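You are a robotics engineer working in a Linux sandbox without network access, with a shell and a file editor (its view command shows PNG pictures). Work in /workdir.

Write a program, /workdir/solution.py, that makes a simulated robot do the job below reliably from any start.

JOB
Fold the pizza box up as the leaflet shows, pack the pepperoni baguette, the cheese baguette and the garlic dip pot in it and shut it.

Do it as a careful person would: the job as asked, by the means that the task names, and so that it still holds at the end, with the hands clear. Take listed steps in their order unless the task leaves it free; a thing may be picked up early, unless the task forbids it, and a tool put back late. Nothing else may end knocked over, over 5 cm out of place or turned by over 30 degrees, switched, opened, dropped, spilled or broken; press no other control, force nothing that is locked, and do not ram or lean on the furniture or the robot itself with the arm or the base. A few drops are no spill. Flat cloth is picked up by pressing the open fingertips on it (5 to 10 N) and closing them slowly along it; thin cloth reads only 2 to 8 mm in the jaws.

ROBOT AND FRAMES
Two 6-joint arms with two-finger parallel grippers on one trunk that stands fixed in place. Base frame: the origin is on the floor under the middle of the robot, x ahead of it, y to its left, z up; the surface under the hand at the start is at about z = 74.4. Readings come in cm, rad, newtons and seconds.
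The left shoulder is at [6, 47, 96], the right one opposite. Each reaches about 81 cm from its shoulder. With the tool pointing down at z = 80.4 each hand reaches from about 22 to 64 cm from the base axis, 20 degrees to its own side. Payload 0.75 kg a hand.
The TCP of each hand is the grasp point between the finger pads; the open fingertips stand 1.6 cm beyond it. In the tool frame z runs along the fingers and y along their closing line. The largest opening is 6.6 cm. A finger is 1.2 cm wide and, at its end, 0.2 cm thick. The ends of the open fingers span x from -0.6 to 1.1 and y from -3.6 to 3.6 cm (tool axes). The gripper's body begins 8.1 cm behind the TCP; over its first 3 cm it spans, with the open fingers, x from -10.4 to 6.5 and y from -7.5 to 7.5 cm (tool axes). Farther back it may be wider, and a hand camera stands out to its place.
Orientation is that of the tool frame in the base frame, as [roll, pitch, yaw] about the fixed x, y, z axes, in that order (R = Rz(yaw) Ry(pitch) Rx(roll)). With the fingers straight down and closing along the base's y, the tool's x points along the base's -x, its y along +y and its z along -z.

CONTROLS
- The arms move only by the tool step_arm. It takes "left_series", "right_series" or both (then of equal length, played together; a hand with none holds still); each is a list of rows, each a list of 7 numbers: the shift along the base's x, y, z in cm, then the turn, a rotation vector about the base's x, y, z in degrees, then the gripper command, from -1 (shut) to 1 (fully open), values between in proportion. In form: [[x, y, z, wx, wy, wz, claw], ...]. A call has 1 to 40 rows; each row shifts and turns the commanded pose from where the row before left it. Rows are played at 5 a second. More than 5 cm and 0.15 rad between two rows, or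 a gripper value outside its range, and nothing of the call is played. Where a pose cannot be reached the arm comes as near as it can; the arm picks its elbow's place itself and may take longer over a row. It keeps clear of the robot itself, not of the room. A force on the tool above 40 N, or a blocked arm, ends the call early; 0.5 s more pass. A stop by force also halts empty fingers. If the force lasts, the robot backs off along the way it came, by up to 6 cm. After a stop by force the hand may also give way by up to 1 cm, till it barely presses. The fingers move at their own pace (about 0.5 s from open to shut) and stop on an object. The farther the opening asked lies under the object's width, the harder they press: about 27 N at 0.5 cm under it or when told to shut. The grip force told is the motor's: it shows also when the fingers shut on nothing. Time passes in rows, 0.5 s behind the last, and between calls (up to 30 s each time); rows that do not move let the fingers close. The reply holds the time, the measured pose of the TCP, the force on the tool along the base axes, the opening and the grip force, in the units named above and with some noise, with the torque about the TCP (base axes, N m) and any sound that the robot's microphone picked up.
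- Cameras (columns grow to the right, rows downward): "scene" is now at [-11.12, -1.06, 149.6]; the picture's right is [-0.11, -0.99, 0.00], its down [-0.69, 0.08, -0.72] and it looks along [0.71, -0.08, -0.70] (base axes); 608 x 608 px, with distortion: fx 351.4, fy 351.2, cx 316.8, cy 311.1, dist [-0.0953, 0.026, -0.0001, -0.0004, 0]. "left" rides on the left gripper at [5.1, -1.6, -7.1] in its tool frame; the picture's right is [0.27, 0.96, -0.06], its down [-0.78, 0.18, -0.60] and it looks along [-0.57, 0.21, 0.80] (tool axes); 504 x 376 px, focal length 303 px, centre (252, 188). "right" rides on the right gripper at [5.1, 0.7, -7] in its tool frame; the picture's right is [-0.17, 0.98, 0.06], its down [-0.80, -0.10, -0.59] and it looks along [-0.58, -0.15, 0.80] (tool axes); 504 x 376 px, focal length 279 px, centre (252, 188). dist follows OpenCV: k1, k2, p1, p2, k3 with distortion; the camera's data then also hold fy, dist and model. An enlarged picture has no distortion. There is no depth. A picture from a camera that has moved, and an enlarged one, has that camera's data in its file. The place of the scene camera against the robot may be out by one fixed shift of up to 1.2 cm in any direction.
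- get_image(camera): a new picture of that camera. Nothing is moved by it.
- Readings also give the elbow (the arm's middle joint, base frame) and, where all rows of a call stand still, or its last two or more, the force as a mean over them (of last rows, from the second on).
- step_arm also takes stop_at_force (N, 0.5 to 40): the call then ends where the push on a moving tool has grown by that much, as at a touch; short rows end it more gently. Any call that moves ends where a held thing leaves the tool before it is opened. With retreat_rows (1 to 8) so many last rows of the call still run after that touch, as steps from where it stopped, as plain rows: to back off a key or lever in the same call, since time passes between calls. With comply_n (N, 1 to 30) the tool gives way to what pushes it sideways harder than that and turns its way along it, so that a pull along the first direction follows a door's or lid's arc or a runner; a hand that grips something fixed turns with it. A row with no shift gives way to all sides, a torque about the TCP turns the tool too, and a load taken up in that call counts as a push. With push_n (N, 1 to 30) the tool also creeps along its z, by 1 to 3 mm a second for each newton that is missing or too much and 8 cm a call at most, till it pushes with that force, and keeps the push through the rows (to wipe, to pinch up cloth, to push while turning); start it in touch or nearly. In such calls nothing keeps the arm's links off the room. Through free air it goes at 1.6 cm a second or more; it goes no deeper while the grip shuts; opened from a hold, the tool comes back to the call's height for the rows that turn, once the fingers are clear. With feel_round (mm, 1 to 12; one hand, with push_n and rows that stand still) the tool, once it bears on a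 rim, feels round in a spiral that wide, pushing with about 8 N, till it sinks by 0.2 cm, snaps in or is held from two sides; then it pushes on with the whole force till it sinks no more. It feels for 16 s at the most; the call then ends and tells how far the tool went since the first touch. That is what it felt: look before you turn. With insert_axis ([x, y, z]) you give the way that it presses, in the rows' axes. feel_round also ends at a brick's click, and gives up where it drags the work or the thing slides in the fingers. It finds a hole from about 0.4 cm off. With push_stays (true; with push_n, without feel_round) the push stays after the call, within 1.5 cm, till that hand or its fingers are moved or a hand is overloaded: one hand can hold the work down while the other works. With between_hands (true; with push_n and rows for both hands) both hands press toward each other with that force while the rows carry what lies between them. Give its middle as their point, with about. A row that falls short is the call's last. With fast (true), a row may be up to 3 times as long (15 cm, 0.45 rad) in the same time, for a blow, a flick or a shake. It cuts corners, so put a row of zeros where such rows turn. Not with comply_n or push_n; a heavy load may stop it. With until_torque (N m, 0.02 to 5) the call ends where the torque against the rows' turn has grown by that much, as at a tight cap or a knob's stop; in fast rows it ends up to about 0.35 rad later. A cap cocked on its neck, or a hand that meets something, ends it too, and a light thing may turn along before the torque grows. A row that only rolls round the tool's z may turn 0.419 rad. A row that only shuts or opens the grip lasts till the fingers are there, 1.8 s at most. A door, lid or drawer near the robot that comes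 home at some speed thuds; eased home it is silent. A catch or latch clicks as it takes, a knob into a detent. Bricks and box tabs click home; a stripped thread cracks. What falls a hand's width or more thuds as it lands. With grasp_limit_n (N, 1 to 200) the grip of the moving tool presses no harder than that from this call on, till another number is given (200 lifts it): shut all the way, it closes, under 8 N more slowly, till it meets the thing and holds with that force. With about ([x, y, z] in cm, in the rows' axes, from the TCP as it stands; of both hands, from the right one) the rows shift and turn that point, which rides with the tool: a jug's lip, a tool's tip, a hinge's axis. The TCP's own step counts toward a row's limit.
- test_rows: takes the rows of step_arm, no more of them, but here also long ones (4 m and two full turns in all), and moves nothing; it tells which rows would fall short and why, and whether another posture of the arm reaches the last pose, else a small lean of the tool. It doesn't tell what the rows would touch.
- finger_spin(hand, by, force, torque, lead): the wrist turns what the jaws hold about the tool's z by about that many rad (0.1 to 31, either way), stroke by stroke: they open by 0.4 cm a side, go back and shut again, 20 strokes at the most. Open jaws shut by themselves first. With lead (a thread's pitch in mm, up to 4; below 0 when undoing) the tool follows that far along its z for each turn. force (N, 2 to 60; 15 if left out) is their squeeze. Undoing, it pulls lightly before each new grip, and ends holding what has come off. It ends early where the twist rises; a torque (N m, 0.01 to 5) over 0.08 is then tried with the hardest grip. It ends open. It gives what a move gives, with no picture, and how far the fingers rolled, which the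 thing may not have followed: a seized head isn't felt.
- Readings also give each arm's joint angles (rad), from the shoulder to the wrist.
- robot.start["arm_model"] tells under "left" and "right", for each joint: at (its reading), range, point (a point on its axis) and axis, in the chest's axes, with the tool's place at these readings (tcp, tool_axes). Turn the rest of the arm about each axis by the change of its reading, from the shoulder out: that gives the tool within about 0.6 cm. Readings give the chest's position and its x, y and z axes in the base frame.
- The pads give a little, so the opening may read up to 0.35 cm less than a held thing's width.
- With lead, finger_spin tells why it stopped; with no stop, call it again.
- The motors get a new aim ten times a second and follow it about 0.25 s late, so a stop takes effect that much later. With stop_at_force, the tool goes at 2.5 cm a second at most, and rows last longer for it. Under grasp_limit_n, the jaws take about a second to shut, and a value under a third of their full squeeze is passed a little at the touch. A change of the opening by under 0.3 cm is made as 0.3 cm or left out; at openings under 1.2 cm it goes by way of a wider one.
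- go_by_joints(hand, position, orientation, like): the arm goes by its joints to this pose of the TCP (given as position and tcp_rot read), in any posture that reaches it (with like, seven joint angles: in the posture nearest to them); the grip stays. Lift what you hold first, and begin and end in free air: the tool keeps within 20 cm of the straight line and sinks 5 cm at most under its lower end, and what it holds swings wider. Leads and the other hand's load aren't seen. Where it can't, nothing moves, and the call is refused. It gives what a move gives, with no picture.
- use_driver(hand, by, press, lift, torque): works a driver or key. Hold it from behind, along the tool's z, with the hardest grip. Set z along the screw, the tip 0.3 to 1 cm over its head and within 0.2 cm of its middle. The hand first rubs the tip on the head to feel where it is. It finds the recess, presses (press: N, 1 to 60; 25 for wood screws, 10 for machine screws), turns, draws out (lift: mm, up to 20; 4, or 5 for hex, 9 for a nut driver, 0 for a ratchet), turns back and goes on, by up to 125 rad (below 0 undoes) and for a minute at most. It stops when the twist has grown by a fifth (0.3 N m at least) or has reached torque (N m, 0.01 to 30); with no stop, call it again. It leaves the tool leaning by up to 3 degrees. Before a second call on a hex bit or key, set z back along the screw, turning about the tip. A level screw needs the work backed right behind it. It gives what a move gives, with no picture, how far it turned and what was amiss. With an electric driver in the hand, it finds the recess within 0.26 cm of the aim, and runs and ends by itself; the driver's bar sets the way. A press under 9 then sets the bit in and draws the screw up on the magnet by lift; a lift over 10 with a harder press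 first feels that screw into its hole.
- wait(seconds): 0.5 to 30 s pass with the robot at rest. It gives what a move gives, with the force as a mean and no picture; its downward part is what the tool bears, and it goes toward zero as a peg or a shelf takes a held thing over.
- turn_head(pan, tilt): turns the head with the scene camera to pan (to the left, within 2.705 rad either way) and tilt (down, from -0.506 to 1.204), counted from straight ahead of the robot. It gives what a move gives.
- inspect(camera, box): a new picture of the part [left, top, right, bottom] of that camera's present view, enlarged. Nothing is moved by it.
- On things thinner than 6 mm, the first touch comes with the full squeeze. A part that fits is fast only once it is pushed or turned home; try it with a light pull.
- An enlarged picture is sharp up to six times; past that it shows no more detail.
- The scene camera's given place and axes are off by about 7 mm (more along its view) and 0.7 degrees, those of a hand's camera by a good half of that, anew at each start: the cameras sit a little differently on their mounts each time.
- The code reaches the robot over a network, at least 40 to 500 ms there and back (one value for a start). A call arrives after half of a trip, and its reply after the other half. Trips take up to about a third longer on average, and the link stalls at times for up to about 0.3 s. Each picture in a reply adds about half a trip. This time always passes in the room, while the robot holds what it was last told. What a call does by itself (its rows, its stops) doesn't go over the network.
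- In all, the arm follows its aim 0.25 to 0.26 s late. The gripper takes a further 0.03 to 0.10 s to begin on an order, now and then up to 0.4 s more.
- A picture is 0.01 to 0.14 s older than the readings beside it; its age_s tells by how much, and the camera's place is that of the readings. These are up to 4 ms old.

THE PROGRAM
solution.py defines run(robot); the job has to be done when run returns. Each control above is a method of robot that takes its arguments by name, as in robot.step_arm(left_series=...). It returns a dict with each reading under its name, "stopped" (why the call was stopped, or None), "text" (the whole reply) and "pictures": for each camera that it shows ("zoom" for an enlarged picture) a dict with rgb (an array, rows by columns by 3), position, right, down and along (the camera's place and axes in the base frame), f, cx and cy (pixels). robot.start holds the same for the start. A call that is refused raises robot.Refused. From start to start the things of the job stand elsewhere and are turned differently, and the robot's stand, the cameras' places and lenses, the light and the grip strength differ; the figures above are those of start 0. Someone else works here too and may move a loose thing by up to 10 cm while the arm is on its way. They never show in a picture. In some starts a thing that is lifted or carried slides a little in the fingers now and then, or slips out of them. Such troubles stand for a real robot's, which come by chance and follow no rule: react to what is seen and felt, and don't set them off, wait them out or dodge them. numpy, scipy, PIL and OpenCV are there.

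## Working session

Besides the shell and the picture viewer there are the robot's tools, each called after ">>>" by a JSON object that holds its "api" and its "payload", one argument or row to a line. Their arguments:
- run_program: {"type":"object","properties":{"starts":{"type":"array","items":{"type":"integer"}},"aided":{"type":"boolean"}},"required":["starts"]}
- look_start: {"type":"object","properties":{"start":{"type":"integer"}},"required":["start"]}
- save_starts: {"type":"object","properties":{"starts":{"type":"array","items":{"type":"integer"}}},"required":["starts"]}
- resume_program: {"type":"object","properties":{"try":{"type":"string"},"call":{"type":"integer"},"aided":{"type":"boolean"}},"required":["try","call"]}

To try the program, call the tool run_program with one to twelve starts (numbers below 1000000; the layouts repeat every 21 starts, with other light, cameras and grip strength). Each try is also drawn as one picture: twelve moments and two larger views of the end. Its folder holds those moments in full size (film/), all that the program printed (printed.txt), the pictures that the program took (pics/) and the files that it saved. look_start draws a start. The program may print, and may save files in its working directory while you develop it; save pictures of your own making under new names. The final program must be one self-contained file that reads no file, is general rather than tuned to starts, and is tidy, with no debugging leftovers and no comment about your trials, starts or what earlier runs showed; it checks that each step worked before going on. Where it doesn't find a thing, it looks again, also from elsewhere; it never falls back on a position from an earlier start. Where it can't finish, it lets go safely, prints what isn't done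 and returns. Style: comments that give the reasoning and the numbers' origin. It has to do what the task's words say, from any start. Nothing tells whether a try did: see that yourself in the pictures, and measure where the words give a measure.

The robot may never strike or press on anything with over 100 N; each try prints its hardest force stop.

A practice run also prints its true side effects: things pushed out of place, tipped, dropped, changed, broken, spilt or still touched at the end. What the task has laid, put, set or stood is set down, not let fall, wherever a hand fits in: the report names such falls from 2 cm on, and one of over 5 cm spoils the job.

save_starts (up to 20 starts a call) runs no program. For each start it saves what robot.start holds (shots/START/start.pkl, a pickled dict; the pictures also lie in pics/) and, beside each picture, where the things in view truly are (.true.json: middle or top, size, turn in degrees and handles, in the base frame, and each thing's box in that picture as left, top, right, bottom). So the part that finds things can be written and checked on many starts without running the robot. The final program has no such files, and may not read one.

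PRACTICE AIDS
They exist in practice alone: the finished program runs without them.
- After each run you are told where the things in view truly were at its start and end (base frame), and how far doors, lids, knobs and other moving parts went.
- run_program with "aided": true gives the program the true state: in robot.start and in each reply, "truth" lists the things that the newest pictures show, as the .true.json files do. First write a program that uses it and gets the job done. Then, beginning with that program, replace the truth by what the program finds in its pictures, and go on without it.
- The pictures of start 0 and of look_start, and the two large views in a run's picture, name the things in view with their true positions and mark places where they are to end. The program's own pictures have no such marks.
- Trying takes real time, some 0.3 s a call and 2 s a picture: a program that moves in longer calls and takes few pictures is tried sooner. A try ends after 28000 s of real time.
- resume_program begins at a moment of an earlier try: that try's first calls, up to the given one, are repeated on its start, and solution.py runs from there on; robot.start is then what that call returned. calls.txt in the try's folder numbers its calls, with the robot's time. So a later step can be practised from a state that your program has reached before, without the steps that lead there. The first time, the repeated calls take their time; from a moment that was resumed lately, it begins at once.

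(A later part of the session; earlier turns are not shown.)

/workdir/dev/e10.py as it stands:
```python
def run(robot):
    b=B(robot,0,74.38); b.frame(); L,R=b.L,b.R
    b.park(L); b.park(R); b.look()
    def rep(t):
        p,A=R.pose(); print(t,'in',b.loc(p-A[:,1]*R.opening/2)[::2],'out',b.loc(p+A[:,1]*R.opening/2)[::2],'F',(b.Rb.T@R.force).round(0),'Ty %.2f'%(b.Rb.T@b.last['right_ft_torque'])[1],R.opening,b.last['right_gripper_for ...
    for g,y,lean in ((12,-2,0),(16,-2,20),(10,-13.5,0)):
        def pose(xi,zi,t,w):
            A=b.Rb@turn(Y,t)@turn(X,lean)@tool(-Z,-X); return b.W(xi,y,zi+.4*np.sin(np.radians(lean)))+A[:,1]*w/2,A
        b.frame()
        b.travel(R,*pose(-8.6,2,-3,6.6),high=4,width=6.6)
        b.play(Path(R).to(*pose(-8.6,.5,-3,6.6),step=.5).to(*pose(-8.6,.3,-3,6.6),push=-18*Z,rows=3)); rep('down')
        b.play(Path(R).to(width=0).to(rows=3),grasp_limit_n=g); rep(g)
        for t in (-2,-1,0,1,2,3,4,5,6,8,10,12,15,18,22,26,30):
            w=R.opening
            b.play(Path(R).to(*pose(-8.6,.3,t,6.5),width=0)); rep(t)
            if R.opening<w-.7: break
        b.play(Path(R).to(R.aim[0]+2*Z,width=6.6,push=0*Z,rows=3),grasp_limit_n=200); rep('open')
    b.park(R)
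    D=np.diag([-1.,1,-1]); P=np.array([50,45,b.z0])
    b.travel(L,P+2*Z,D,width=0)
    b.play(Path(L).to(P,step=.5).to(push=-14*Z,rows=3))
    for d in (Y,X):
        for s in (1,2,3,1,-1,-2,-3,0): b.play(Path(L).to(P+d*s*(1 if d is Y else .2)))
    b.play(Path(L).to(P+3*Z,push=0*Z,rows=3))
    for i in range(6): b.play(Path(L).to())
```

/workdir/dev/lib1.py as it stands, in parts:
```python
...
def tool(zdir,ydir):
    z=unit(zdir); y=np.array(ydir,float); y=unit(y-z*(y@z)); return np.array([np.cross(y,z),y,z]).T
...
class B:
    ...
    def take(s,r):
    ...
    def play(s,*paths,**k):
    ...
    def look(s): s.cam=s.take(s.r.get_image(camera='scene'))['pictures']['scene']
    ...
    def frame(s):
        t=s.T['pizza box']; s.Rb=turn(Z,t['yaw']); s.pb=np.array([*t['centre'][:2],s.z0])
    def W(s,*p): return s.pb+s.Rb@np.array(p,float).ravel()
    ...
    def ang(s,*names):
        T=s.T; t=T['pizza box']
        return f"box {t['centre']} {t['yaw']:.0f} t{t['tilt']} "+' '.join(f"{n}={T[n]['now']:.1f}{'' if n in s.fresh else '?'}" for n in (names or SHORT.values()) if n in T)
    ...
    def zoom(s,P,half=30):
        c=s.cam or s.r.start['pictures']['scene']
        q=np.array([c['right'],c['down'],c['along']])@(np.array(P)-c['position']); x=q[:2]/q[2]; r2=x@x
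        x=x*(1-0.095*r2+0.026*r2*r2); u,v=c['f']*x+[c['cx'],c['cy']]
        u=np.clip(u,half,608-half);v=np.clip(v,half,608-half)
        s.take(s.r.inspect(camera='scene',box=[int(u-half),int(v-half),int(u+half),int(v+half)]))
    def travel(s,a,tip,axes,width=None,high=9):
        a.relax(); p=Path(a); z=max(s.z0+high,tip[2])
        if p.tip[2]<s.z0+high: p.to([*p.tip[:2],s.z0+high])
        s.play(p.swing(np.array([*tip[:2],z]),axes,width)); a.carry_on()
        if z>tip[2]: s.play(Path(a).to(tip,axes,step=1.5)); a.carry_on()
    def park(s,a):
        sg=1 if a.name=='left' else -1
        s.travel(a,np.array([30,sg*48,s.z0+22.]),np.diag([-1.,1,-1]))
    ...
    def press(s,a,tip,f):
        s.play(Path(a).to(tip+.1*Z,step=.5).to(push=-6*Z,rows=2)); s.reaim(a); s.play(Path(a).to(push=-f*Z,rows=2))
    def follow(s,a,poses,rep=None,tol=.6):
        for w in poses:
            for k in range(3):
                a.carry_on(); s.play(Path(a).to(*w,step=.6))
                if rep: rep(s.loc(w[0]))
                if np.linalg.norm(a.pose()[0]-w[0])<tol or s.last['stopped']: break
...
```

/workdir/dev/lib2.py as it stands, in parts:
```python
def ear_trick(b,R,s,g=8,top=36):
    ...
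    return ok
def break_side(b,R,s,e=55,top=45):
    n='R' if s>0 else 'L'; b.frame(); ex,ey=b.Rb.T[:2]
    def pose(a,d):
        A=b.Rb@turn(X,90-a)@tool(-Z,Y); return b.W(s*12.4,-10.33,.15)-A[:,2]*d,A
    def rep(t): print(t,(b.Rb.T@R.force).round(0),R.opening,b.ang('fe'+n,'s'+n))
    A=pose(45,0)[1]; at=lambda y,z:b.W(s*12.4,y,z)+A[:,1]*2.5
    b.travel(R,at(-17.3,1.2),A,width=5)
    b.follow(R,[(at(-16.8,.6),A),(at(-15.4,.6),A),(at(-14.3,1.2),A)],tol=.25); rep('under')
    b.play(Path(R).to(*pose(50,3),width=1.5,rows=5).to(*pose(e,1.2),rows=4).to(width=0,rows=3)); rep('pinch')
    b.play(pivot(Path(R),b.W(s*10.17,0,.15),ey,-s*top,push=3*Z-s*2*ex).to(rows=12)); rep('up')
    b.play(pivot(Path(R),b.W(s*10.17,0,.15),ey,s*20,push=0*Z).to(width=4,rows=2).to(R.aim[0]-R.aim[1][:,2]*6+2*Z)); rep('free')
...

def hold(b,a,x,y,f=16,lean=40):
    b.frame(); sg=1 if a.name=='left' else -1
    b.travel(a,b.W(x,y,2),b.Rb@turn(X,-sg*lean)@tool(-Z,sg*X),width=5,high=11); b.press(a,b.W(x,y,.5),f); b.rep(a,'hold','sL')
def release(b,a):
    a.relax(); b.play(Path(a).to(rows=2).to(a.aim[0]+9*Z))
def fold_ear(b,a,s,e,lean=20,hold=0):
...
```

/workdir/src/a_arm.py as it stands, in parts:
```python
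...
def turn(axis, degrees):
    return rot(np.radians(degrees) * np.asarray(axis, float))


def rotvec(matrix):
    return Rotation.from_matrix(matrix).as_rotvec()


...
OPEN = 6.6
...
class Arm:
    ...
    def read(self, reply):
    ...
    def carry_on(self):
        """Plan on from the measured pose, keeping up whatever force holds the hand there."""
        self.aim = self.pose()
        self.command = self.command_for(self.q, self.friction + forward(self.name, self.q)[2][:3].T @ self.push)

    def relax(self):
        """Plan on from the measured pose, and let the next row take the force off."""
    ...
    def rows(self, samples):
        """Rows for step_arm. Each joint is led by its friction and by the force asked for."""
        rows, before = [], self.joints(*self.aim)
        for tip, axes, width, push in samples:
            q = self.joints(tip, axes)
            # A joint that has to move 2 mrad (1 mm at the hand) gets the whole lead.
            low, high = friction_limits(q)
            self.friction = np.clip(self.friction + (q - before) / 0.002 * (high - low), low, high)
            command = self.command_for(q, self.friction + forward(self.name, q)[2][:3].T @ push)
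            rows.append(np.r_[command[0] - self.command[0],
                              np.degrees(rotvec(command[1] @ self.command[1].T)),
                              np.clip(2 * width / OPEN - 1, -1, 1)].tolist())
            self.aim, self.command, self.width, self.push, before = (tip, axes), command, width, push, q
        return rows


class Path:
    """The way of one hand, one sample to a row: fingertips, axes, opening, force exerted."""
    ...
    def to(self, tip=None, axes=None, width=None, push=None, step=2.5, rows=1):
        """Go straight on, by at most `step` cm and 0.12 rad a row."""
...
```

```bash
cd /workdir
python3 - <<'EOF'
s=open('/workdir/src/a_arm.py').read()
a=s.index("            rows.append(np.r_[command[0]"); b=s.index("        return rows")
s=s[:a]+'''            row = np.r_[command[0] - self.command[0], np.degrees(rotvec(command[1] @ self.command[1].T))]
            # step_arm takes 5 cm and 8.6 degrees to a row.
            parts = int(np.ceil(max(np.linalg.norm(row[:3]) / 4.9, np.linalg.norm(row[3:]) / 8.5, 1)))
            rows += [[*(row / parts).tolist(), float(np.clip(2 * width / OPEN - 1, -1, 1))]] * parts
            self.aim, self.command, self.width, self.push, before = (tip, axes), command, width, push, q
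'''+s[b:]
open('/workdir/src/a_arm.py','w').write(s)
s=open('/workdir/dev/lib2.py').read()
a=s.index("def break_side"); b=s.index("def hold(")
s=s[:a]+'''def pinch_ear(b,R,s,e=50):
    n='R' if s>0 else 'L'; b.frame(); ex,ey=b.Rb.T[:2]
    def pose(a,d):
        A=b.Rb@turn(X,90-a)@tool(-Z,Y); return b.W(s*12.2,-10.33,.15)-A[:,2]*d,A
    def rep(t): print(t,(b.Rb.T@R.force).round(0),R.opening,b.ang('fe'+n,'s'+n))
    A=pose(45,0)[1]; at=lambda y,z:b.W(s*12.2,y,z)+A[:,1]*2.5
    b.travel(R,at(-17.3,1.2),A,width=5)
    b.follow(R,[(at(-16.8,.55),A),(at(-15.4,.55),A),(at(-14.3,1.2),A)],tol=.25); rep('under')
    b.play(Path(R).to(*pose(48,3),width=1.5,rows=5).to(*pose(e,1.5),rows=4).to(width=0,rows=3)); rep('pinch')
def press_at(b,a,x,y,A,f=15,w=0):
    b.frame(); b.travel(a,b.W(x,y,2),b.Rb@A,width=w,high=11); b.press(a,b.W(x,y,.5),f); b.rep(a,'press','sL')
def pinch_wall(b,a,s,y,lean=25,flip=1):
    b.frame(); sg=1 if a.name=='left' else -1; A=b.Rb@turn(X,-sg*lean)@tool(-Z,sg*flip*X)
    b.travel(a,b.W(s*10.4,y,7),A,width=4,high=11); b.follow(a,[(b.W(s*10.3,y,2),A)]); b.play(Path(a).to(width=0,rows=3)); b.rep(a,'wall','sL','sR'); a.carry_on()
def hinge_up(b,a,point,axis,deg,names,share=1.,wait=5):
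    P=b.W(*point,.15); ax=b.Rb@axis; t0,A0=a.aim
    def at(d): return P+turn(ax,d)@(t0-P),turn(ax,d*share)@A0
    p=Path(a)
    for d in np.linspace(0,deg,14)[1:]: p.to(*at(d))
    b.play(p.to(rows=wait*5)); b.rep(a,'up',*names); p=Path(a)
    for d in np.linspace(deg,1,14)[1:]: p.to(*at(d))
    b.play(p); b.rep(a,'down',*names)
def let_go(b,a,back=6):
    b.play(Path(a).to(width=4,rows=2).to(a.aim[0]-a.aim[1][:,2]*back+2*Z))
def push_over(b,a,n,c,o,Lw,lean_dir,lean=20,top=175,hold=0):
    b.frame(); c=b.W(*c,.15); o=b.Rb@[*o,0]; d=b.Rb@lean_dir
    A=turn(np.cross(Z,d),lean)@tool(-Z,np.cross(d,Z)); sg=np.sign(A[:,1]@o)
    def tip(): p,A=a.pose(); q=p+sg*A[:,1]*a.opening/2-c; return q@o,q[2]
    def rep(t): print(t,(b.Rb.T@a.force).round(0),np.array(tip()),b.ang(n))
    def at(x,z,w=6.6): return c+(x-w/2)*o+z*Z,A,w
    b.travel(a,*at(Lw+.8,1.3),high=11)
    b.follow(a,[at(Lw-.2,.65)],tol=.25); a.carry_on(); rep('at')
    p=Path(a).to(push=-5*o)
    for t in np.radians([27,34,41,48,56]): p.to(*at(Lw*np.cos(t),Lw*np.sin(t)-1.05))
    r=Lw-.9
    b.play(p.to(*at(0,r-.3,4),push=-6*o,step=.5)); rep('pushed')
    for i in range(12):
        x,z=tip(); t=min(np.degrees(np.arctan2(z,x))+20,top-4); a.carry_on()
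        f=-7*np.sin(np.radians(t))*o
        b.play(Path(a).to(*at(r*np.cos(np.radians(t)),r*np.sin(np.radians(t)),3),push=f,rows=3)); rep(round(t))
        x,z=tip()
        if np.degrees(np.arctan2(z,x))>top-10: break
    if hold: b.take(b.r.wait(seconds=hold))
    a.relax(); p=Path(a)
    for t in np.radians([140,115,90,70]): p.to(*at(r*np.cos(t),r*np.sin(t),4),step=1)
    b.play(p.to(p.tip+4*Z)); rep('off')
'''+s[b:]
open('/workdir/dev/lib2.py','w').write(s)
EOF
cat > dev/e22.py <<'EOF'
def run(robot):
    b=B(robot,0,74.38); b.frame(); L,R=b.L,b.R
    b.park(L); b.park(R); b.look()
    ear_trick(b,R,1)
    press_at(b,L,-11.7,3,turn(X,-25)@tool(-Z,X))
    pinch_ear(b,R,1); hinge_up(b,R,(-10.17,0),-Y,50,('sL','sR','feR'),share=.8); let_go(b,R); release(b,L)
    hold(b,L,0,4)
    push_over(b,R,'sL',(-10.17,-5),(-1,0),4.8,-Y)
    release(b,L)
    press_at(b,R,12.2,-14.5,turn(X,25)@tool(-Z,-X),f=6); b.take(robot.wait(seconds=15)); release(b,R)
    press_at(b,R,11.7,-6,turn(X,20)@tool(-Z,-X)); print(b.ang('feR'))
    pinch_wall(b,L,-1,5); hinge_up(b,L,(10.17,0),Y,50,('sL','sR'),share=.8); let_go(b,L); release(b,R)
    hold(b,L,0,4)
    push_over(b,R,'sR',(10.17,-6),(1,0),4.8,-Y)
    release(b,L); b.park(R); b.park(L); b.look(); print(b.ang())
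EOF
cat src/a_arm.py dev/lib1.py dev/lib2.py dev/e22.py > solution.py
```

```text
(no output)
```

>>> {"api": "run_program", "payload": {
  "starts": [0],
  "aided": true
}}

```text
start 0: the program ran to its end; ended at 221 s after 89 calls; force stops 3, the hardest at 40 N; side effects: none; picture: runs/034_start0/film.png
truly, at the start (base frame, cm): pizza box middle [41.9, -10.1, 74.5], turned -8.0 degrees; pepperoni baguette middle [44.8, -55.5, 75.6], turned -104.0 degrees; pizza box inside top [41.9, -10.0, 74.7], turned -8.0 degrees; cheese baguette middle [33.3, -50.2, 75.6], turned -112.0 degrees; garlic dip pot middle [41.2, 39.2, 75.5], turned -126.0 degrees; pizza box left back ear middle [31.2, 4.5, 74.5], turned to 0.0 degrees (shut 90.0, open 0.0); pizza box left side middle [29.4, -8.4, 74.5], turned to 0.0 degrees (shut 90.0, open 0.0); pizza box back wall middle [43.6, 2.8, 74.5], turned to -0.0 degrees (shut 90.0, open 0.0); pizza box left lid wing middle [33.9, 17.1, 74.5], turned to 0.0 degrees (shut 90.0, open 0.0); pizza box inner wall middle [39.3, -28.5, 74.5], turned to 0.0 degrees (shut 90.0, open 0.0); pizza box wall top middle [39.7, -25.8, 74.5], turned to 0.0 degrees (shut 90.0, open 0.0); baking tray middle [40.0, -52.2, 74.9], turned 73.0 degrees; pizza box front wall middle [40.1, -23.1, 74.5], turned to -0.0 degrees (shut 90.0, open 0.0); pizza box lid middle [45.3, 15.2, 74.5], turned to 0.0 degrees (shut 90.0, open 0.0); pizza box left front ear middle [27.6, -21.6, 74.5], turned to -0.0 degrees (shut 90.0, open 0.0); pizza box right back ear middle [56.0, 1.1, 74.5], turned to 0.0 degrees (shut 90.0, open 0.0)
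truly, at the end (base frame, cm): pizza box middle [44.1, -9.5, 74.5], turned 2.0 degrees; pepperoni baguette middle [44.8, -55.5, 75.6], turned -104.0 degrees; pizza box inside top [44.1, -9.3, 74.7], turned 2.0 degrees; cheese baguette middle [33.3, -50.2, 75.6], turned -112.0 degrees; garlic dip pot middle [41.2, 39.2, 75.5], turned -126.0 degrees; baking tray middle [40.0, -52.2, 74.9], turned 73.0 degrees; pizza box lid flap middle [42.5, 28.2, 75.1], turned to -0.0 degrees (shut 90.0, open 0.0); pizza box left front ear middle [33.8, -23.1, 76.9], turned to -11.3 degrees (shut 90.0, open 0.0); pizza box inner wall middle [44.9, -28.0, 74.7], turned to -0.0 degrees (shut 90.0, open 0.0); pizza box wall top middle [44.8, -25.3, 74.6], turned to -0.0 degrees (shut 90.0, open 0.0); pizza box front wall middle [44.7, -22.6, 74.6], turned to 0.8 degrees (shut 90.0, open 0.0); pizza box left lid wing middle [31.4, 15.9, 75.0], turned to 1.4 degrees (shut 90.0, open 0.0); pizza box lid middle [43.0, 16.1, 74.9], turned to -1.9 degrees (shut 90.0, open 0.0); pizza box right front ear middle [57.1, -22.2, 75.4], turned to 8.3 degrees (shut 90.0, open 0.0); pizza box left side middle [33.8, -9.9, 77.0], turned to 86.4 degrees (shut 90.0, open 0.0)
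truly, parts that move: pizza box left back ear turns from 90 (shut) to 0 (open) degrees: 0 at the start, -27.5 to 1 on the way, -11.4 at the end; pizza box left side turns from 90 (shut) to 0 (open) degrees: 0 at the start, 0 to 147.6 on the way, 86.4 at the end; pizza box back wall turns from 90 (shut) to 0 (open) degrees: -0 at the start, -0 to 18.3 on the way, 2.8 at the end; pizza box left lid wing turns from 90 (shut) to 0 (open) degrees: 0 at the start, 0 to 5 on the way, 1.4 at the end; pizza box inner wall turns from 90 (shut) to 0 (open) degrees: 0 at the start, 0 to 0 on the way, -0 at the end; pizza box wall top turns from 90 (shut) to 0 (open) degrees: 0 at the start, 0 to 0 on the way, -0 at the end; pizza box front wall turns from 90 (shut) to 0 (open) degrees: -0 at the start, -0 to 2.2 on the way, 0.8 at the end; pizza box lid turns from 90 (shut) to 0 (open) degrees: 0 at the start, -2.3 to 6.6 on the way, -1.9 at the end
2, -9.6, 74.5] -5 t0 sL=142.1
171 [ -9. -10.  19.] [-4.12  1.77] box [43.6, -9.4, 74.5] -4 t0 sL=142.2
171 [-11. -11.  31.] [-4.26  1.64] box [43.6, -9.4, 74.5] -4 t0 sL=146.8
STOP stopped in row 3 (right hand): the force on the tool passed its limit at 40 N (the readings are from after the stop); the commanded pose is now the me
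171 [-3. -3.  6.] [-4.26  1.66] box [43.7, -9.3, 74.5] -4 t0 sL=145.4
171 [ 1.  1. 16.] [-4.29  1.66] box [43.7, -9.3, 74.5] -4 t0 sL=145.3
171 [-3. -1. 22.] [-3.88  1.39] box [43.7, -9.3, 74.5] -4 t0 sL=145.3
171 [-10.  -8.  34.] [-3.92  1.34] box [43.7, -9.3, 74.5] -4 t0 sL=147.6
STOP stopped in row 3 (right hand): the force on the tool passed its limit at 40 N (the readings are from after the stop); the commanded pose is now the me
171 [-2. -3.  6.] [-3.89  1.4 ] box [43.7, -9.3, 74.5] -4 t0 sL=144.6
171 [-3.  0. 12.] [-3.88  1.41] box [43.8, -9.3, 74.5] -4 t0 sL=143.9
off [ 1.  2. -9.] [0.89 8.19] box [44.5, -9.2, 74.5] -2 t0 sL=85.9
press [ 12.23 -14.43   0.67] e [ 0.   -0.   -0.01] F [-10.  -3.  15.] w 0.0 box [44.6, -9.2, 74.5] -2 t0 sL=85.9
press [11.85 -6.07  0.57] e [ 0.01 -0.01  0.02] F [-4. -4. 28.] w 0.0 box [44.6, -9.2, 74.5] -1 t0 sL=85.9
box [44.6, -9.2, 74.5] -1 t0 feR=8.3
wall [-10.24   5.21   1.81] e [ 0.06  0.21 -0.19] F [-3.  5.  1.] w 0.19 box [44.6, -9.2, 74.6] -1 t0 sL=89.5 sR=0.1
  ! left hand out of reach, approached as far as the arm can row 11 (row 11: joint 2 at its end (1 is at the shoulder); short by 2.9 cm and 0.035 rad)
STOP left hand out of reach, approached as far as the arm can
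up [-5.59  5.4  13.34] e [0. 0. 0.] F [-6.  1. -3.] w 0.19 box [46.4, -9.0, 80.4] -2 t35 sL=83.7 sR=34.8
down [-11.31   4.76   2.17] e [-1.1  -0.45  0.  ] F [ 5. -6.  4.] w 0.22 box [43.7, -9.2, 74.7] 2 t1 sL=90.3 sR=1.2
hold [0.01 3.96 0.62] e [ 0.03  0.01 -0.03] F [ 1.  1. 27.] w 4.98 box [44.1, -9.5, 74.5] 3 t0 sL=86.5
at [24. 11. -8.] [4.7  0.79] box [44.1, -9.5, 74.5] 3 t0 sR=8.6
pushed [19.  9. -6.] [-1.56  3.12] box [44.1, -9.5, 74.5] 2 t0 sR=11.8
137 [16.  8. -7.] [-2.45  2.78] box [44.1, -9.5, 74.5] 2 t0 sR=11.8
151 [17.  7. -8.] [-3.11  2.06] box [44.1, -9.5, 74.5] 2 t0 sR=11.8
166 [2. 0. 4.] [-3.44  1.05] box [44.1, -9.5, 74.5] 2 t0 sR=11.8
171 [-1. -0.  4.] [-3.71  0.63] box [44.1, -9.5, 74.5] 2 t0 sR=11.8
off [ 3.  2. -7.] [1.48 7.69] box [44.1, -9.5, 74.5] 2 t0 sR=11.8
box [44.1, -9.5, 74.5] 2 t0 sL=86.4 sR=11.8? feL=-11.3 feR=8.3 beL=-11.4? beR=0.1? fw=0.8 top=-0.0 in=-0.0 bw=2.8? lid=-1.9 wL=1.4 flap=-0.0
```

```bash
cd /workdir && head -20 runs/034_start0/printed.txt | cut -c1-150; tail -1 runs/034_start0/calls.txt
```

```text
grip5 in [-10.23   0.34] out [-6.07 -0.01] F [-8. -7. 23.] 0.84 6.18 6.1 0.0
up in [-10.34   0.44] out [-6.09 -0.04] F [-10. -11.  25.] 0.91 5.92 4.9 33.9
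rest 10.8
press [-11.81   3.07   0.45] e [ 0.01  0.01 -0.02] F [ 2. -3. 26.] w 0.0 box [41.9, -10.1, 74.5] -8 t0 sL=-0.0
under [ 3.  0. -8.] 5.01 box [41.9, -10.1, 74.5] -8 t0 feR=22.1 sR=-0.0
pinch [ 1. -1.  6.] 0.22 box [41.9, -10.1, 74.5] -8 t0 feR=49.1 sR=-0.0
up [  3.45 -11.23  17.88] e [ 0.12  0.06 -0.15] F [12.  8. -6.] w 0.22 box [38.2, -9.7, 82.3] -9 t49 sL=48.8 sR=-3.8 feR=50.0
down [ 11.93 -11.38   1.51] e [-0.24 -0.09 -0.18] F [-11.  -5.   4.] w 0.21 box [41.8, -10.2, 74.6] -8 t0 sL=0.1 sR=2.7 feR=50.4
hold [-0.06  3.95  0.63] e [ 0.03  0.01 -0.03] F [14. -8. 25.] w 4.93 box [41.7, -10.2, 74.5] -9 t0 sL=10.3
at [-4. -6.  5.] [4.67 0.67] box [41.7, -10.2, 74.5] -9 t0 sL=10.3
pushed [-8. -0. -4.] [-0.15  3.98] box [43.1, -9.6, 74.5] -5 t0 sL=73.0
112 [-12.  -5.   4.] [-1.7   3.65] box [43.1, -9.6, 74.5] -5 t0 sL=92.2
135 [-13.  -7.   8.] [-2.41  2.68] box [43.1, -9.6, 74.5] -5 t0 sL=106.6
152 [-9. -6. 12.] [-3.5   2.03] box [43.1, -9.6, 74.5] -5 t0 sL=135.8
STOP stopped in row 3 (right hand): the force on the tool passed its limit at 40 N (the readings are from after the stop); the commanded pose is now t
170 [-0. -1.  4.] [-3.7  1.8] box [43.2, -9.6, 74.5] -5 t0 sL=142.1
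171 [ -9. -10.  19.] [-4.12  1.77] box [43.6, -9.4, 74.5] -4 t0 sL=142.2
171 [-11. -11.  31.] [-4.26  1.64] box [43.6, -9.4, 74.5] -4 t0 sL=146.8
STOP stopped in row 3 (right hand): the force on the tool passed its limit at 40 N (the readings are from after the stop); the commanded pose is now t
171 [-3. -3.  6.] [-4.26  1.66] box [43.7, -9.3, 74.5] -4 t0 sL=145.4
89 220.9 s get_image
```

```bash
cd /workdir
python3 - <<'EOF'
s=open('/workdir/dev/lib2.py').read()
s=s.replace("def hinge_up(b,a,point,axis,deg,names,share=1.,wait=5):","def hinge_up(b,a,presser,point,axis,deg,names,share=1.,wait=5):")
s=s.replace("    for d in np.linspace(deg,1,14)[1:]: p.to(*at(d))\n","    for d in np.linspace(deg,deg/2,6)[1:]: p.to(*at(d))\n    b.play(p); presser.relax(); b.play(Path(presser).to(rows=2).to(presser.aim[0]+(8 if deg>40 else 10)*Z)); p=Path(a)\n    for d in np.linspace(deg/2,0.5,7)[1:]: p.to(*at(d))\n")
s=s.replace("top=175,hold=0","top=140,hold=30").replace("+20,top-4)","+20,top-2)").replace(">top-10: break",">top-8 or b.last['stopped']: break").replace("for i in range(12):\n        x,z=tip()","for i in range(6):\n        x,z=tip()").replace("[140,115,90,70]","[115,90,70]")
open('/workdir/dev/lib2.py','w').write(s)
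EOF
cat > dev/e22.py <<'EOF'
def run(robot):
    b=B(robot,0,74.38); b.frame(); L,R=b.L,b.R
    b.park(L); b.park(R); b.look()
    ear_trick(b,R,1)
    press_at(b,L,-11.7,3,turn(X,-25)@tool(-Z,X))
    pinch_ear(b,R,1); hinge_up(b,R,L,(-10.17,0),-Y,50,('sL','sR','feR'),share=.8); let_go(b,R)
    hold(b,L,0,4)
    push_over(b,R,'sL',(-10.17,-5),(-1,0),4.8,-Y)
    release(b,L)
    press_at(b,R,12.2,-14.5,turn(X,25)@tool(-Z,-X),f=6); b.take(robot.wait(seconds=15)); release(b,R)
    press_at(b,R,11.7,-6,turn(X,20)@tool(-Z,-X)); print(b.ang('feR'))
    pinch_wall(b,L,-1,7,lean=40); hinge_up(b,L,R,(10.17,0),Y,50,('sL','sR'),share=.6); let_go(b,L)
    hold(b,L,0,4)
    push_over(b,R,'sR',(10.17,-6),(1,0),4.8,-Y)
    for s in (-1,1): fold_ear(b,R,s,-1)
    release(b,L); b.park(L); hold(b,R,0,-3)
    for s in (-1,1): fold_ear(b,L,s,1,lean=20 if s<0 else 40)
    release(b,R); b.park(R); b.park(L); b.look(); print(b.ang()); b.zoom(b.pb,90); b.look()
EOF
cat src/a_arm.py dev/lib1.py dev/lib2.py dev/e22.py > solution.py
```

```text
(no output)
```

>>> {"api": "run_program", "payload": {
  "starts": [0],
  "aided": true
}}

```text
start 0: the program ran to its end; ended at 351 s after 119 calls; force stops 2, the hardest at 40 N; side effects: none; picture: runs/035_start0/film.png
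truly, at the start (base frame, cm): pizza box middle [41.9, -10.1, 74.5], turned -8.0 degrees; pepperoni baguette middle [44.8, -55.5, 75.6], turned -104.0 degrees; pizza box inside top [41.9, -10.0, 74.7], turned -8.0 degrees; cheese baguette middle [33.3, -50.2, 75.6], turned -112.0 degrees; garlic dip pot middle [41.2, 39.2, 75.5], turned -126.0 degrees; pizza box left back ear middle [31.2, 4.5, 74.5], turned to 0.0 degrees (shut 90.0, open 0.0); pizza box left side middle [29.4, -8.4, 74.5], turned to 0.0 degrees (shut 90.0, open 0.0); pizza box back wall middle [43.6, 2.8, 74.5], turned to -0.0 degrees (shut 90.0, open 0.0); pizza box left lid wing middle [33.9, 17.1, 74.5], turned to 0.0 degrees (shut 90.0, open 0.0); pizza box inner wall middle [39.3, -28.5, 74.5], turned to 0.0 degrees (shut 90.0, open 0.0); pizza box wall top middle [39.7, -25.8, 74.5], turned to 0.0 degrees (shut 90.0, open 0.0); baking tray middle [40.0, -52.2, 74.9], turned 73.0 degrees; pizza box front wall middle [40.1, -23.1, 74.5], turned to -0.0 degrees (shut 90.0, open 0.0); pizza box lid middle [45.3, 15.2, 74.5], turned to 0.0 degrees (shut 90.0, open 0.0); pizza box left front ear middle [27.6, -21.6, 74.5], turned to -0.0 degrees (shut 90.0, open 0.0); pizza box right back ear middle [56.0, 1.1, 74.5], turned to 0.0 degrees (shut 90.0, open 0.0)
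truly, at the end (base frame, cm): pizza box middle [37.0, -12.4, 74.5], turned -54.0 degrees; pepperoni baguette middle [44.8, -55.5, 75.6], turned -104.0 degrees; pizza box inside top [37.2, -12.3, 74.7], turned -54.0 degrees; cheese baguette middle [33.3, -50.2, 75.6], turned -112.0 degrees; garlic dip pot middle [41.2, 39.2, 75.5], turned -126.0 degrees; baking tray middle [40.0, -52.2, 74.9], turned 73.0 degrees; pizza box right front ear middle [32.4, -28.8, 76.9], turned to 3.0 degrees (shut 90.0, open 0.0); pizza box inner wall middle [22.0, -23.2, 74.7], turned to 1.2 degrees (shut 90.0, open 0.0); pizza box wall top middle [24.2, -21.6, 74.6], turned to 1.2 degrees (shut 90.0, open 0.0); pizza box right side middle [43.3, -21.2, 76.9], turned to 74.9 degrees (shut 90.0, open 0.0); pizza box front wall middle [26.4, -20.0, 74.6], turned to 0.6 degrees (shut 90.0, open 0.0); pizza box left front ear middle [20.1, -11.6, 76.9], turned to -0.7 degrees (shut 90.0, open 0.0)
truly, parts that move: pizza box left back ear turns from 90 (shut) to 0 (open) degrees: 0 at the start, -10 to 13.1 on the way, 1 at the end; pizza box left side turns from 90 (shut) to 0 (open) degrees: 0 at the start, 0 to 139.2 on the way, 81 at the end; pizza box back wall turns from 90 (shut) to 0 (open) degrees: -0 at the start, -4.6 to 18.6 on the way, -0.2 at the end; pizza box left lid wing turns from 90 (shut) to 0 (open) degrees: 0 at the start, 0 to 5 on the way, 1.3 at the end; pizza box inner wall turns from 90 (shut) to 0 (open) degrees: 0 at the start, 0 to 4.8 on the way, 1.2 at the end; pizza box wall top turns from 90 (shut) to 0 (open) degrees: 0 at the start, -0.3 to 4.9 on the way, 1.2 at the end; pizza box front wall turns from 90 (shut) to 0 (open) degrees: -0 at the start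, -4.7 to 2.3 on the way, 0.6 at the end; pizza box lid turns from 90 (shut) to 0 (open) degrees: 0 at the start, -2.3 to 33.5 on the way, 10.7 at the end
5.82 box [44.2, -8.4, 74.5] -7 t0 feR=11.3 sR=95.3
off [ 3.  2. -7.] [ 0.01  0.02 -0.16] 2.53 box [44.1, -8.3, 74.5] -8 t0 feR=2.9 sR=85.3
hold [ 0.26 -2.88  0.83] e [ 0.   -0.01  0.  ] F [-8. -6. 30.] w 5.02 box [44.2, -8.1, 74.5] -8 t0 sL=83.0
half [-24.  22.  11.] [-1.39  0.18 -0.62] 6.34 box [45.2, -9.0, 74.7] -9 t1 beL=13.1 sL=113.9
STOP stopped in row 6 (left hand): the force on the tool passed its limit at 40 N (the readings are from after the stop); the commanded pose is now the mea
squeezed [ 9. -9.  0.] [0. 0. 0.] 4.06 box [46.2, -10.0, 74.7] -10 t1 beL=12.0 sL=113.5
STOP stopped in row 4 (left hand): the force on the tool passed its limit at 40 N (the readings are from after the stop); the commanded pose is now the mea
off [-0.  1. -0.] [0. 0. 0.] 2.5 box [45.6, -9.0, 75.8] -9 t4 beL=11.2 sL=112.4
  ! left hand out of reach, approached as far as the arm can row 1 (row 1: joint 2 at its end (1 is at the shoulder); short by 0.6 cm and 0.017 rad)
STOP left hand out of reach, approached as far as the arm can
  ! left hand out of reach, approached as far as the arm can row 1 (row 1: joint 2 at its end (1 is at the shoulder); short by 0.7 cm and 0.017 rad)
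STOP left hand out of reach, approached as far as the arm can
  ! left hand out of reach, approached as far as the arm can row 1 (row 1: joint 2 at its end (1 is at the shoulder); short by 0.7 cm and 0.017 rad)
STOP left hand out of reach, approached as far as the arm can
  ! left hand out of reach, approached as far as the arm can row 1 (row 1: joint 2 at its end (1 is at the shoulder); short by 0.3 cm and 0.0 rad)
STOP left hand out of reach, approached as far as the arm can
  ! left hand out of reach, approached as far as the arm can row 1 (row 1: joint 2 at its end (1 is at the shoulder); short by 0.4 cm and 0.0 rad)
STOP left hand out of reach, approached as far as the arm can
half [23. -7. -4.] [0. 0. 0.] 6.59 box [53.2, -11.9, 77.5] -66 t12 beR=-7.4? sR=74.9
  ! left hand out of reach, approached as far as the arm can row 1 (row 1: joint 2 at its end (1 is at the shoulder); short by 1.1 cm and 0.017 rad)
STOP left hand out of reach, approached as far as the arm can
squeezed [ 7. -2.  2.] [0. 0. 0.] 6.59 box [53.2, -11.9, 77.5] -66 t11 beR=-7.4? sR=74.9
off [-8.  2.  0.] [ 0.45 -0.36  2.14] 2.53 box [53.2, -11.9, 77.5] -66 t11 beR=-7.4? sR=74.9
box [37.0, -12.4, 74.5] -54 t0 sL=81.0? sR=74.9 feL=-0.7 feR=3.0 beL=1.0? beR=-7.4? fw=0.6 top=1.2 in=1.2 bw=-0.2? lid=10.7? wL=1.3? wR=1.2? flap=0.4?
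```

```bash
cd /workdir && sed -n 7,30p runs/035_start0/printed.txt | cut -c1-150; tail -1 runs/035_start0/calls.txt; ls runs/035_start0/pics
```

```text
up [  3.51 -11.2   17.98] e [ 0.18  0.09 -0.04] F [13.  7. -6.] w 0.19 box [38.2, -9.7, 82.3] -8 t49 sL=49.1 sR=-5.7 feR=50.1
down [ 12.05 -11.28   1.5 ] e [-0.14  0.01  0.01] F [-11.  -3.   5.] w 0.19 box [42.3, -9.7, 74.5] -10 t0 sL=24.1 sR=3.2 feR=50.1
hold [-0.01  3.91  0.65] e [ 0.02  0.01 -0.02] F [-8.  4. 28.] w 4.93 box [42.3, -9.7, 74.5] -10 t0 sL=24.1
at [-4. -7.  5.] [4.57 0.69] box [42.3, -9.7, 74.5] -10 t0 sL=24.1
pushed [-9. -2. -5.] [-0.06  3.67] box [42.4, -9.7, 74.5] -10 t0 sL=92.4
111 [-12.  -7.   4.] [-1.46  3.57] box [42.4, -9.7, 74.5] -10 t0 sL=114.2
132 [-12.  -7.   5.] [-2.57  2.96] box [42.4, -9.7, 74.5] -10 t0 sL=134.0
138 [-13. -10.  11.] [-2.82  2.72] box [42.4, -9.7, 74.5] -10 t0 sL=138.7
off [ 1.  2. -8.] [0.88 8.17] box [42.4, -9.7, 74.5] -10 t0 sL=83.0
press [ 12.24 -14.46   0.67] e [0. 0. 0.] F [-5. -3. 14.] w 0.0 box [42.5, -9.6, 74.5] -10 t0 sL=83.0
press [11.76 -6.04  0.55] e [ 0.01 -0.01  0.01] F [-11.  -7.  27.] w 0.0 box [42.5, -9.7, 74.5] -10 t0 sL=83.0
box [42.5, -9.7, 74.5] -10 t0 feR=8.3
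wall [-10.35   6.95   1.96] e [-0.05 -0.05 -0.04] F [-10.   8.   6.] w 0.19 box [42.5, -9.7, 74.5] -10 t0 sL=89.4 sR=-0.0
up [-2.59  6.46 17.13] e [-0.96 -0.49  0.09] F [-16.   8.   6.] w 0.21 box [45.7, -10.5, 82.4] -8 t47 sL=77.1 sR=45.2
down [-10.54   7.12   2.13] e [-0.2   0.17 -0.01] F [ 2. -1.  4.] w 0.19 box [42.3, -9.5, 74.6] -10 t1 sL=90.2 sR=22.3
hold [0.08 3.93 0.6 ] e [ 0.03  0.   -0.05] F [ 7. -4. 28.] w 4.99 box [42.3, -9.6, 74.5] -10 t0 sL=83.0
at [14. 11. -8.] [4.73 0.74] box [42.3, -9.6, 74.5] -10 t0 sR=22.3
pushed [16.  9. -6.] [-0.29  3.62] box [42.3, -9.6, 74.5] -10 t0 sR=96.7
115 [21. 10. -6.] [-1.31  3.78] box [42.2, -9.7, 74.6] -10 t0 sR=109.6
129 [18.  8. -2.] [-1.85  3.62] box [42.2, -9.7, 74.6] -10 t1 sR=118.7
137 [ 5. -2. 12.] [-2.86  2.76] box [42.1, -9.6, 74.5] -11 t0 sR=137.9
off [ 3.  1. -8.] [1.55 7.87] box [42.1, -9.6, 74.5] -10 t0 sR=85.3
  ! right hand out of reach, approached as far as the arm can row 6 (row 6: the arm would meet the robot's body; short by 0.5 cm and 0.0 rad)
STOP right hand out of reach, approached as far as the arm can
119 350.5 s get_image
000_left.json
000_left.png
000_right.json
000_right.png
000_scene.json
000_scene.png
004_scene.json
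004_scene.png
145_scene.json
145_scene.png
146_zoom.json
146_zoom.png
147_scene.json
147_scene.png
```

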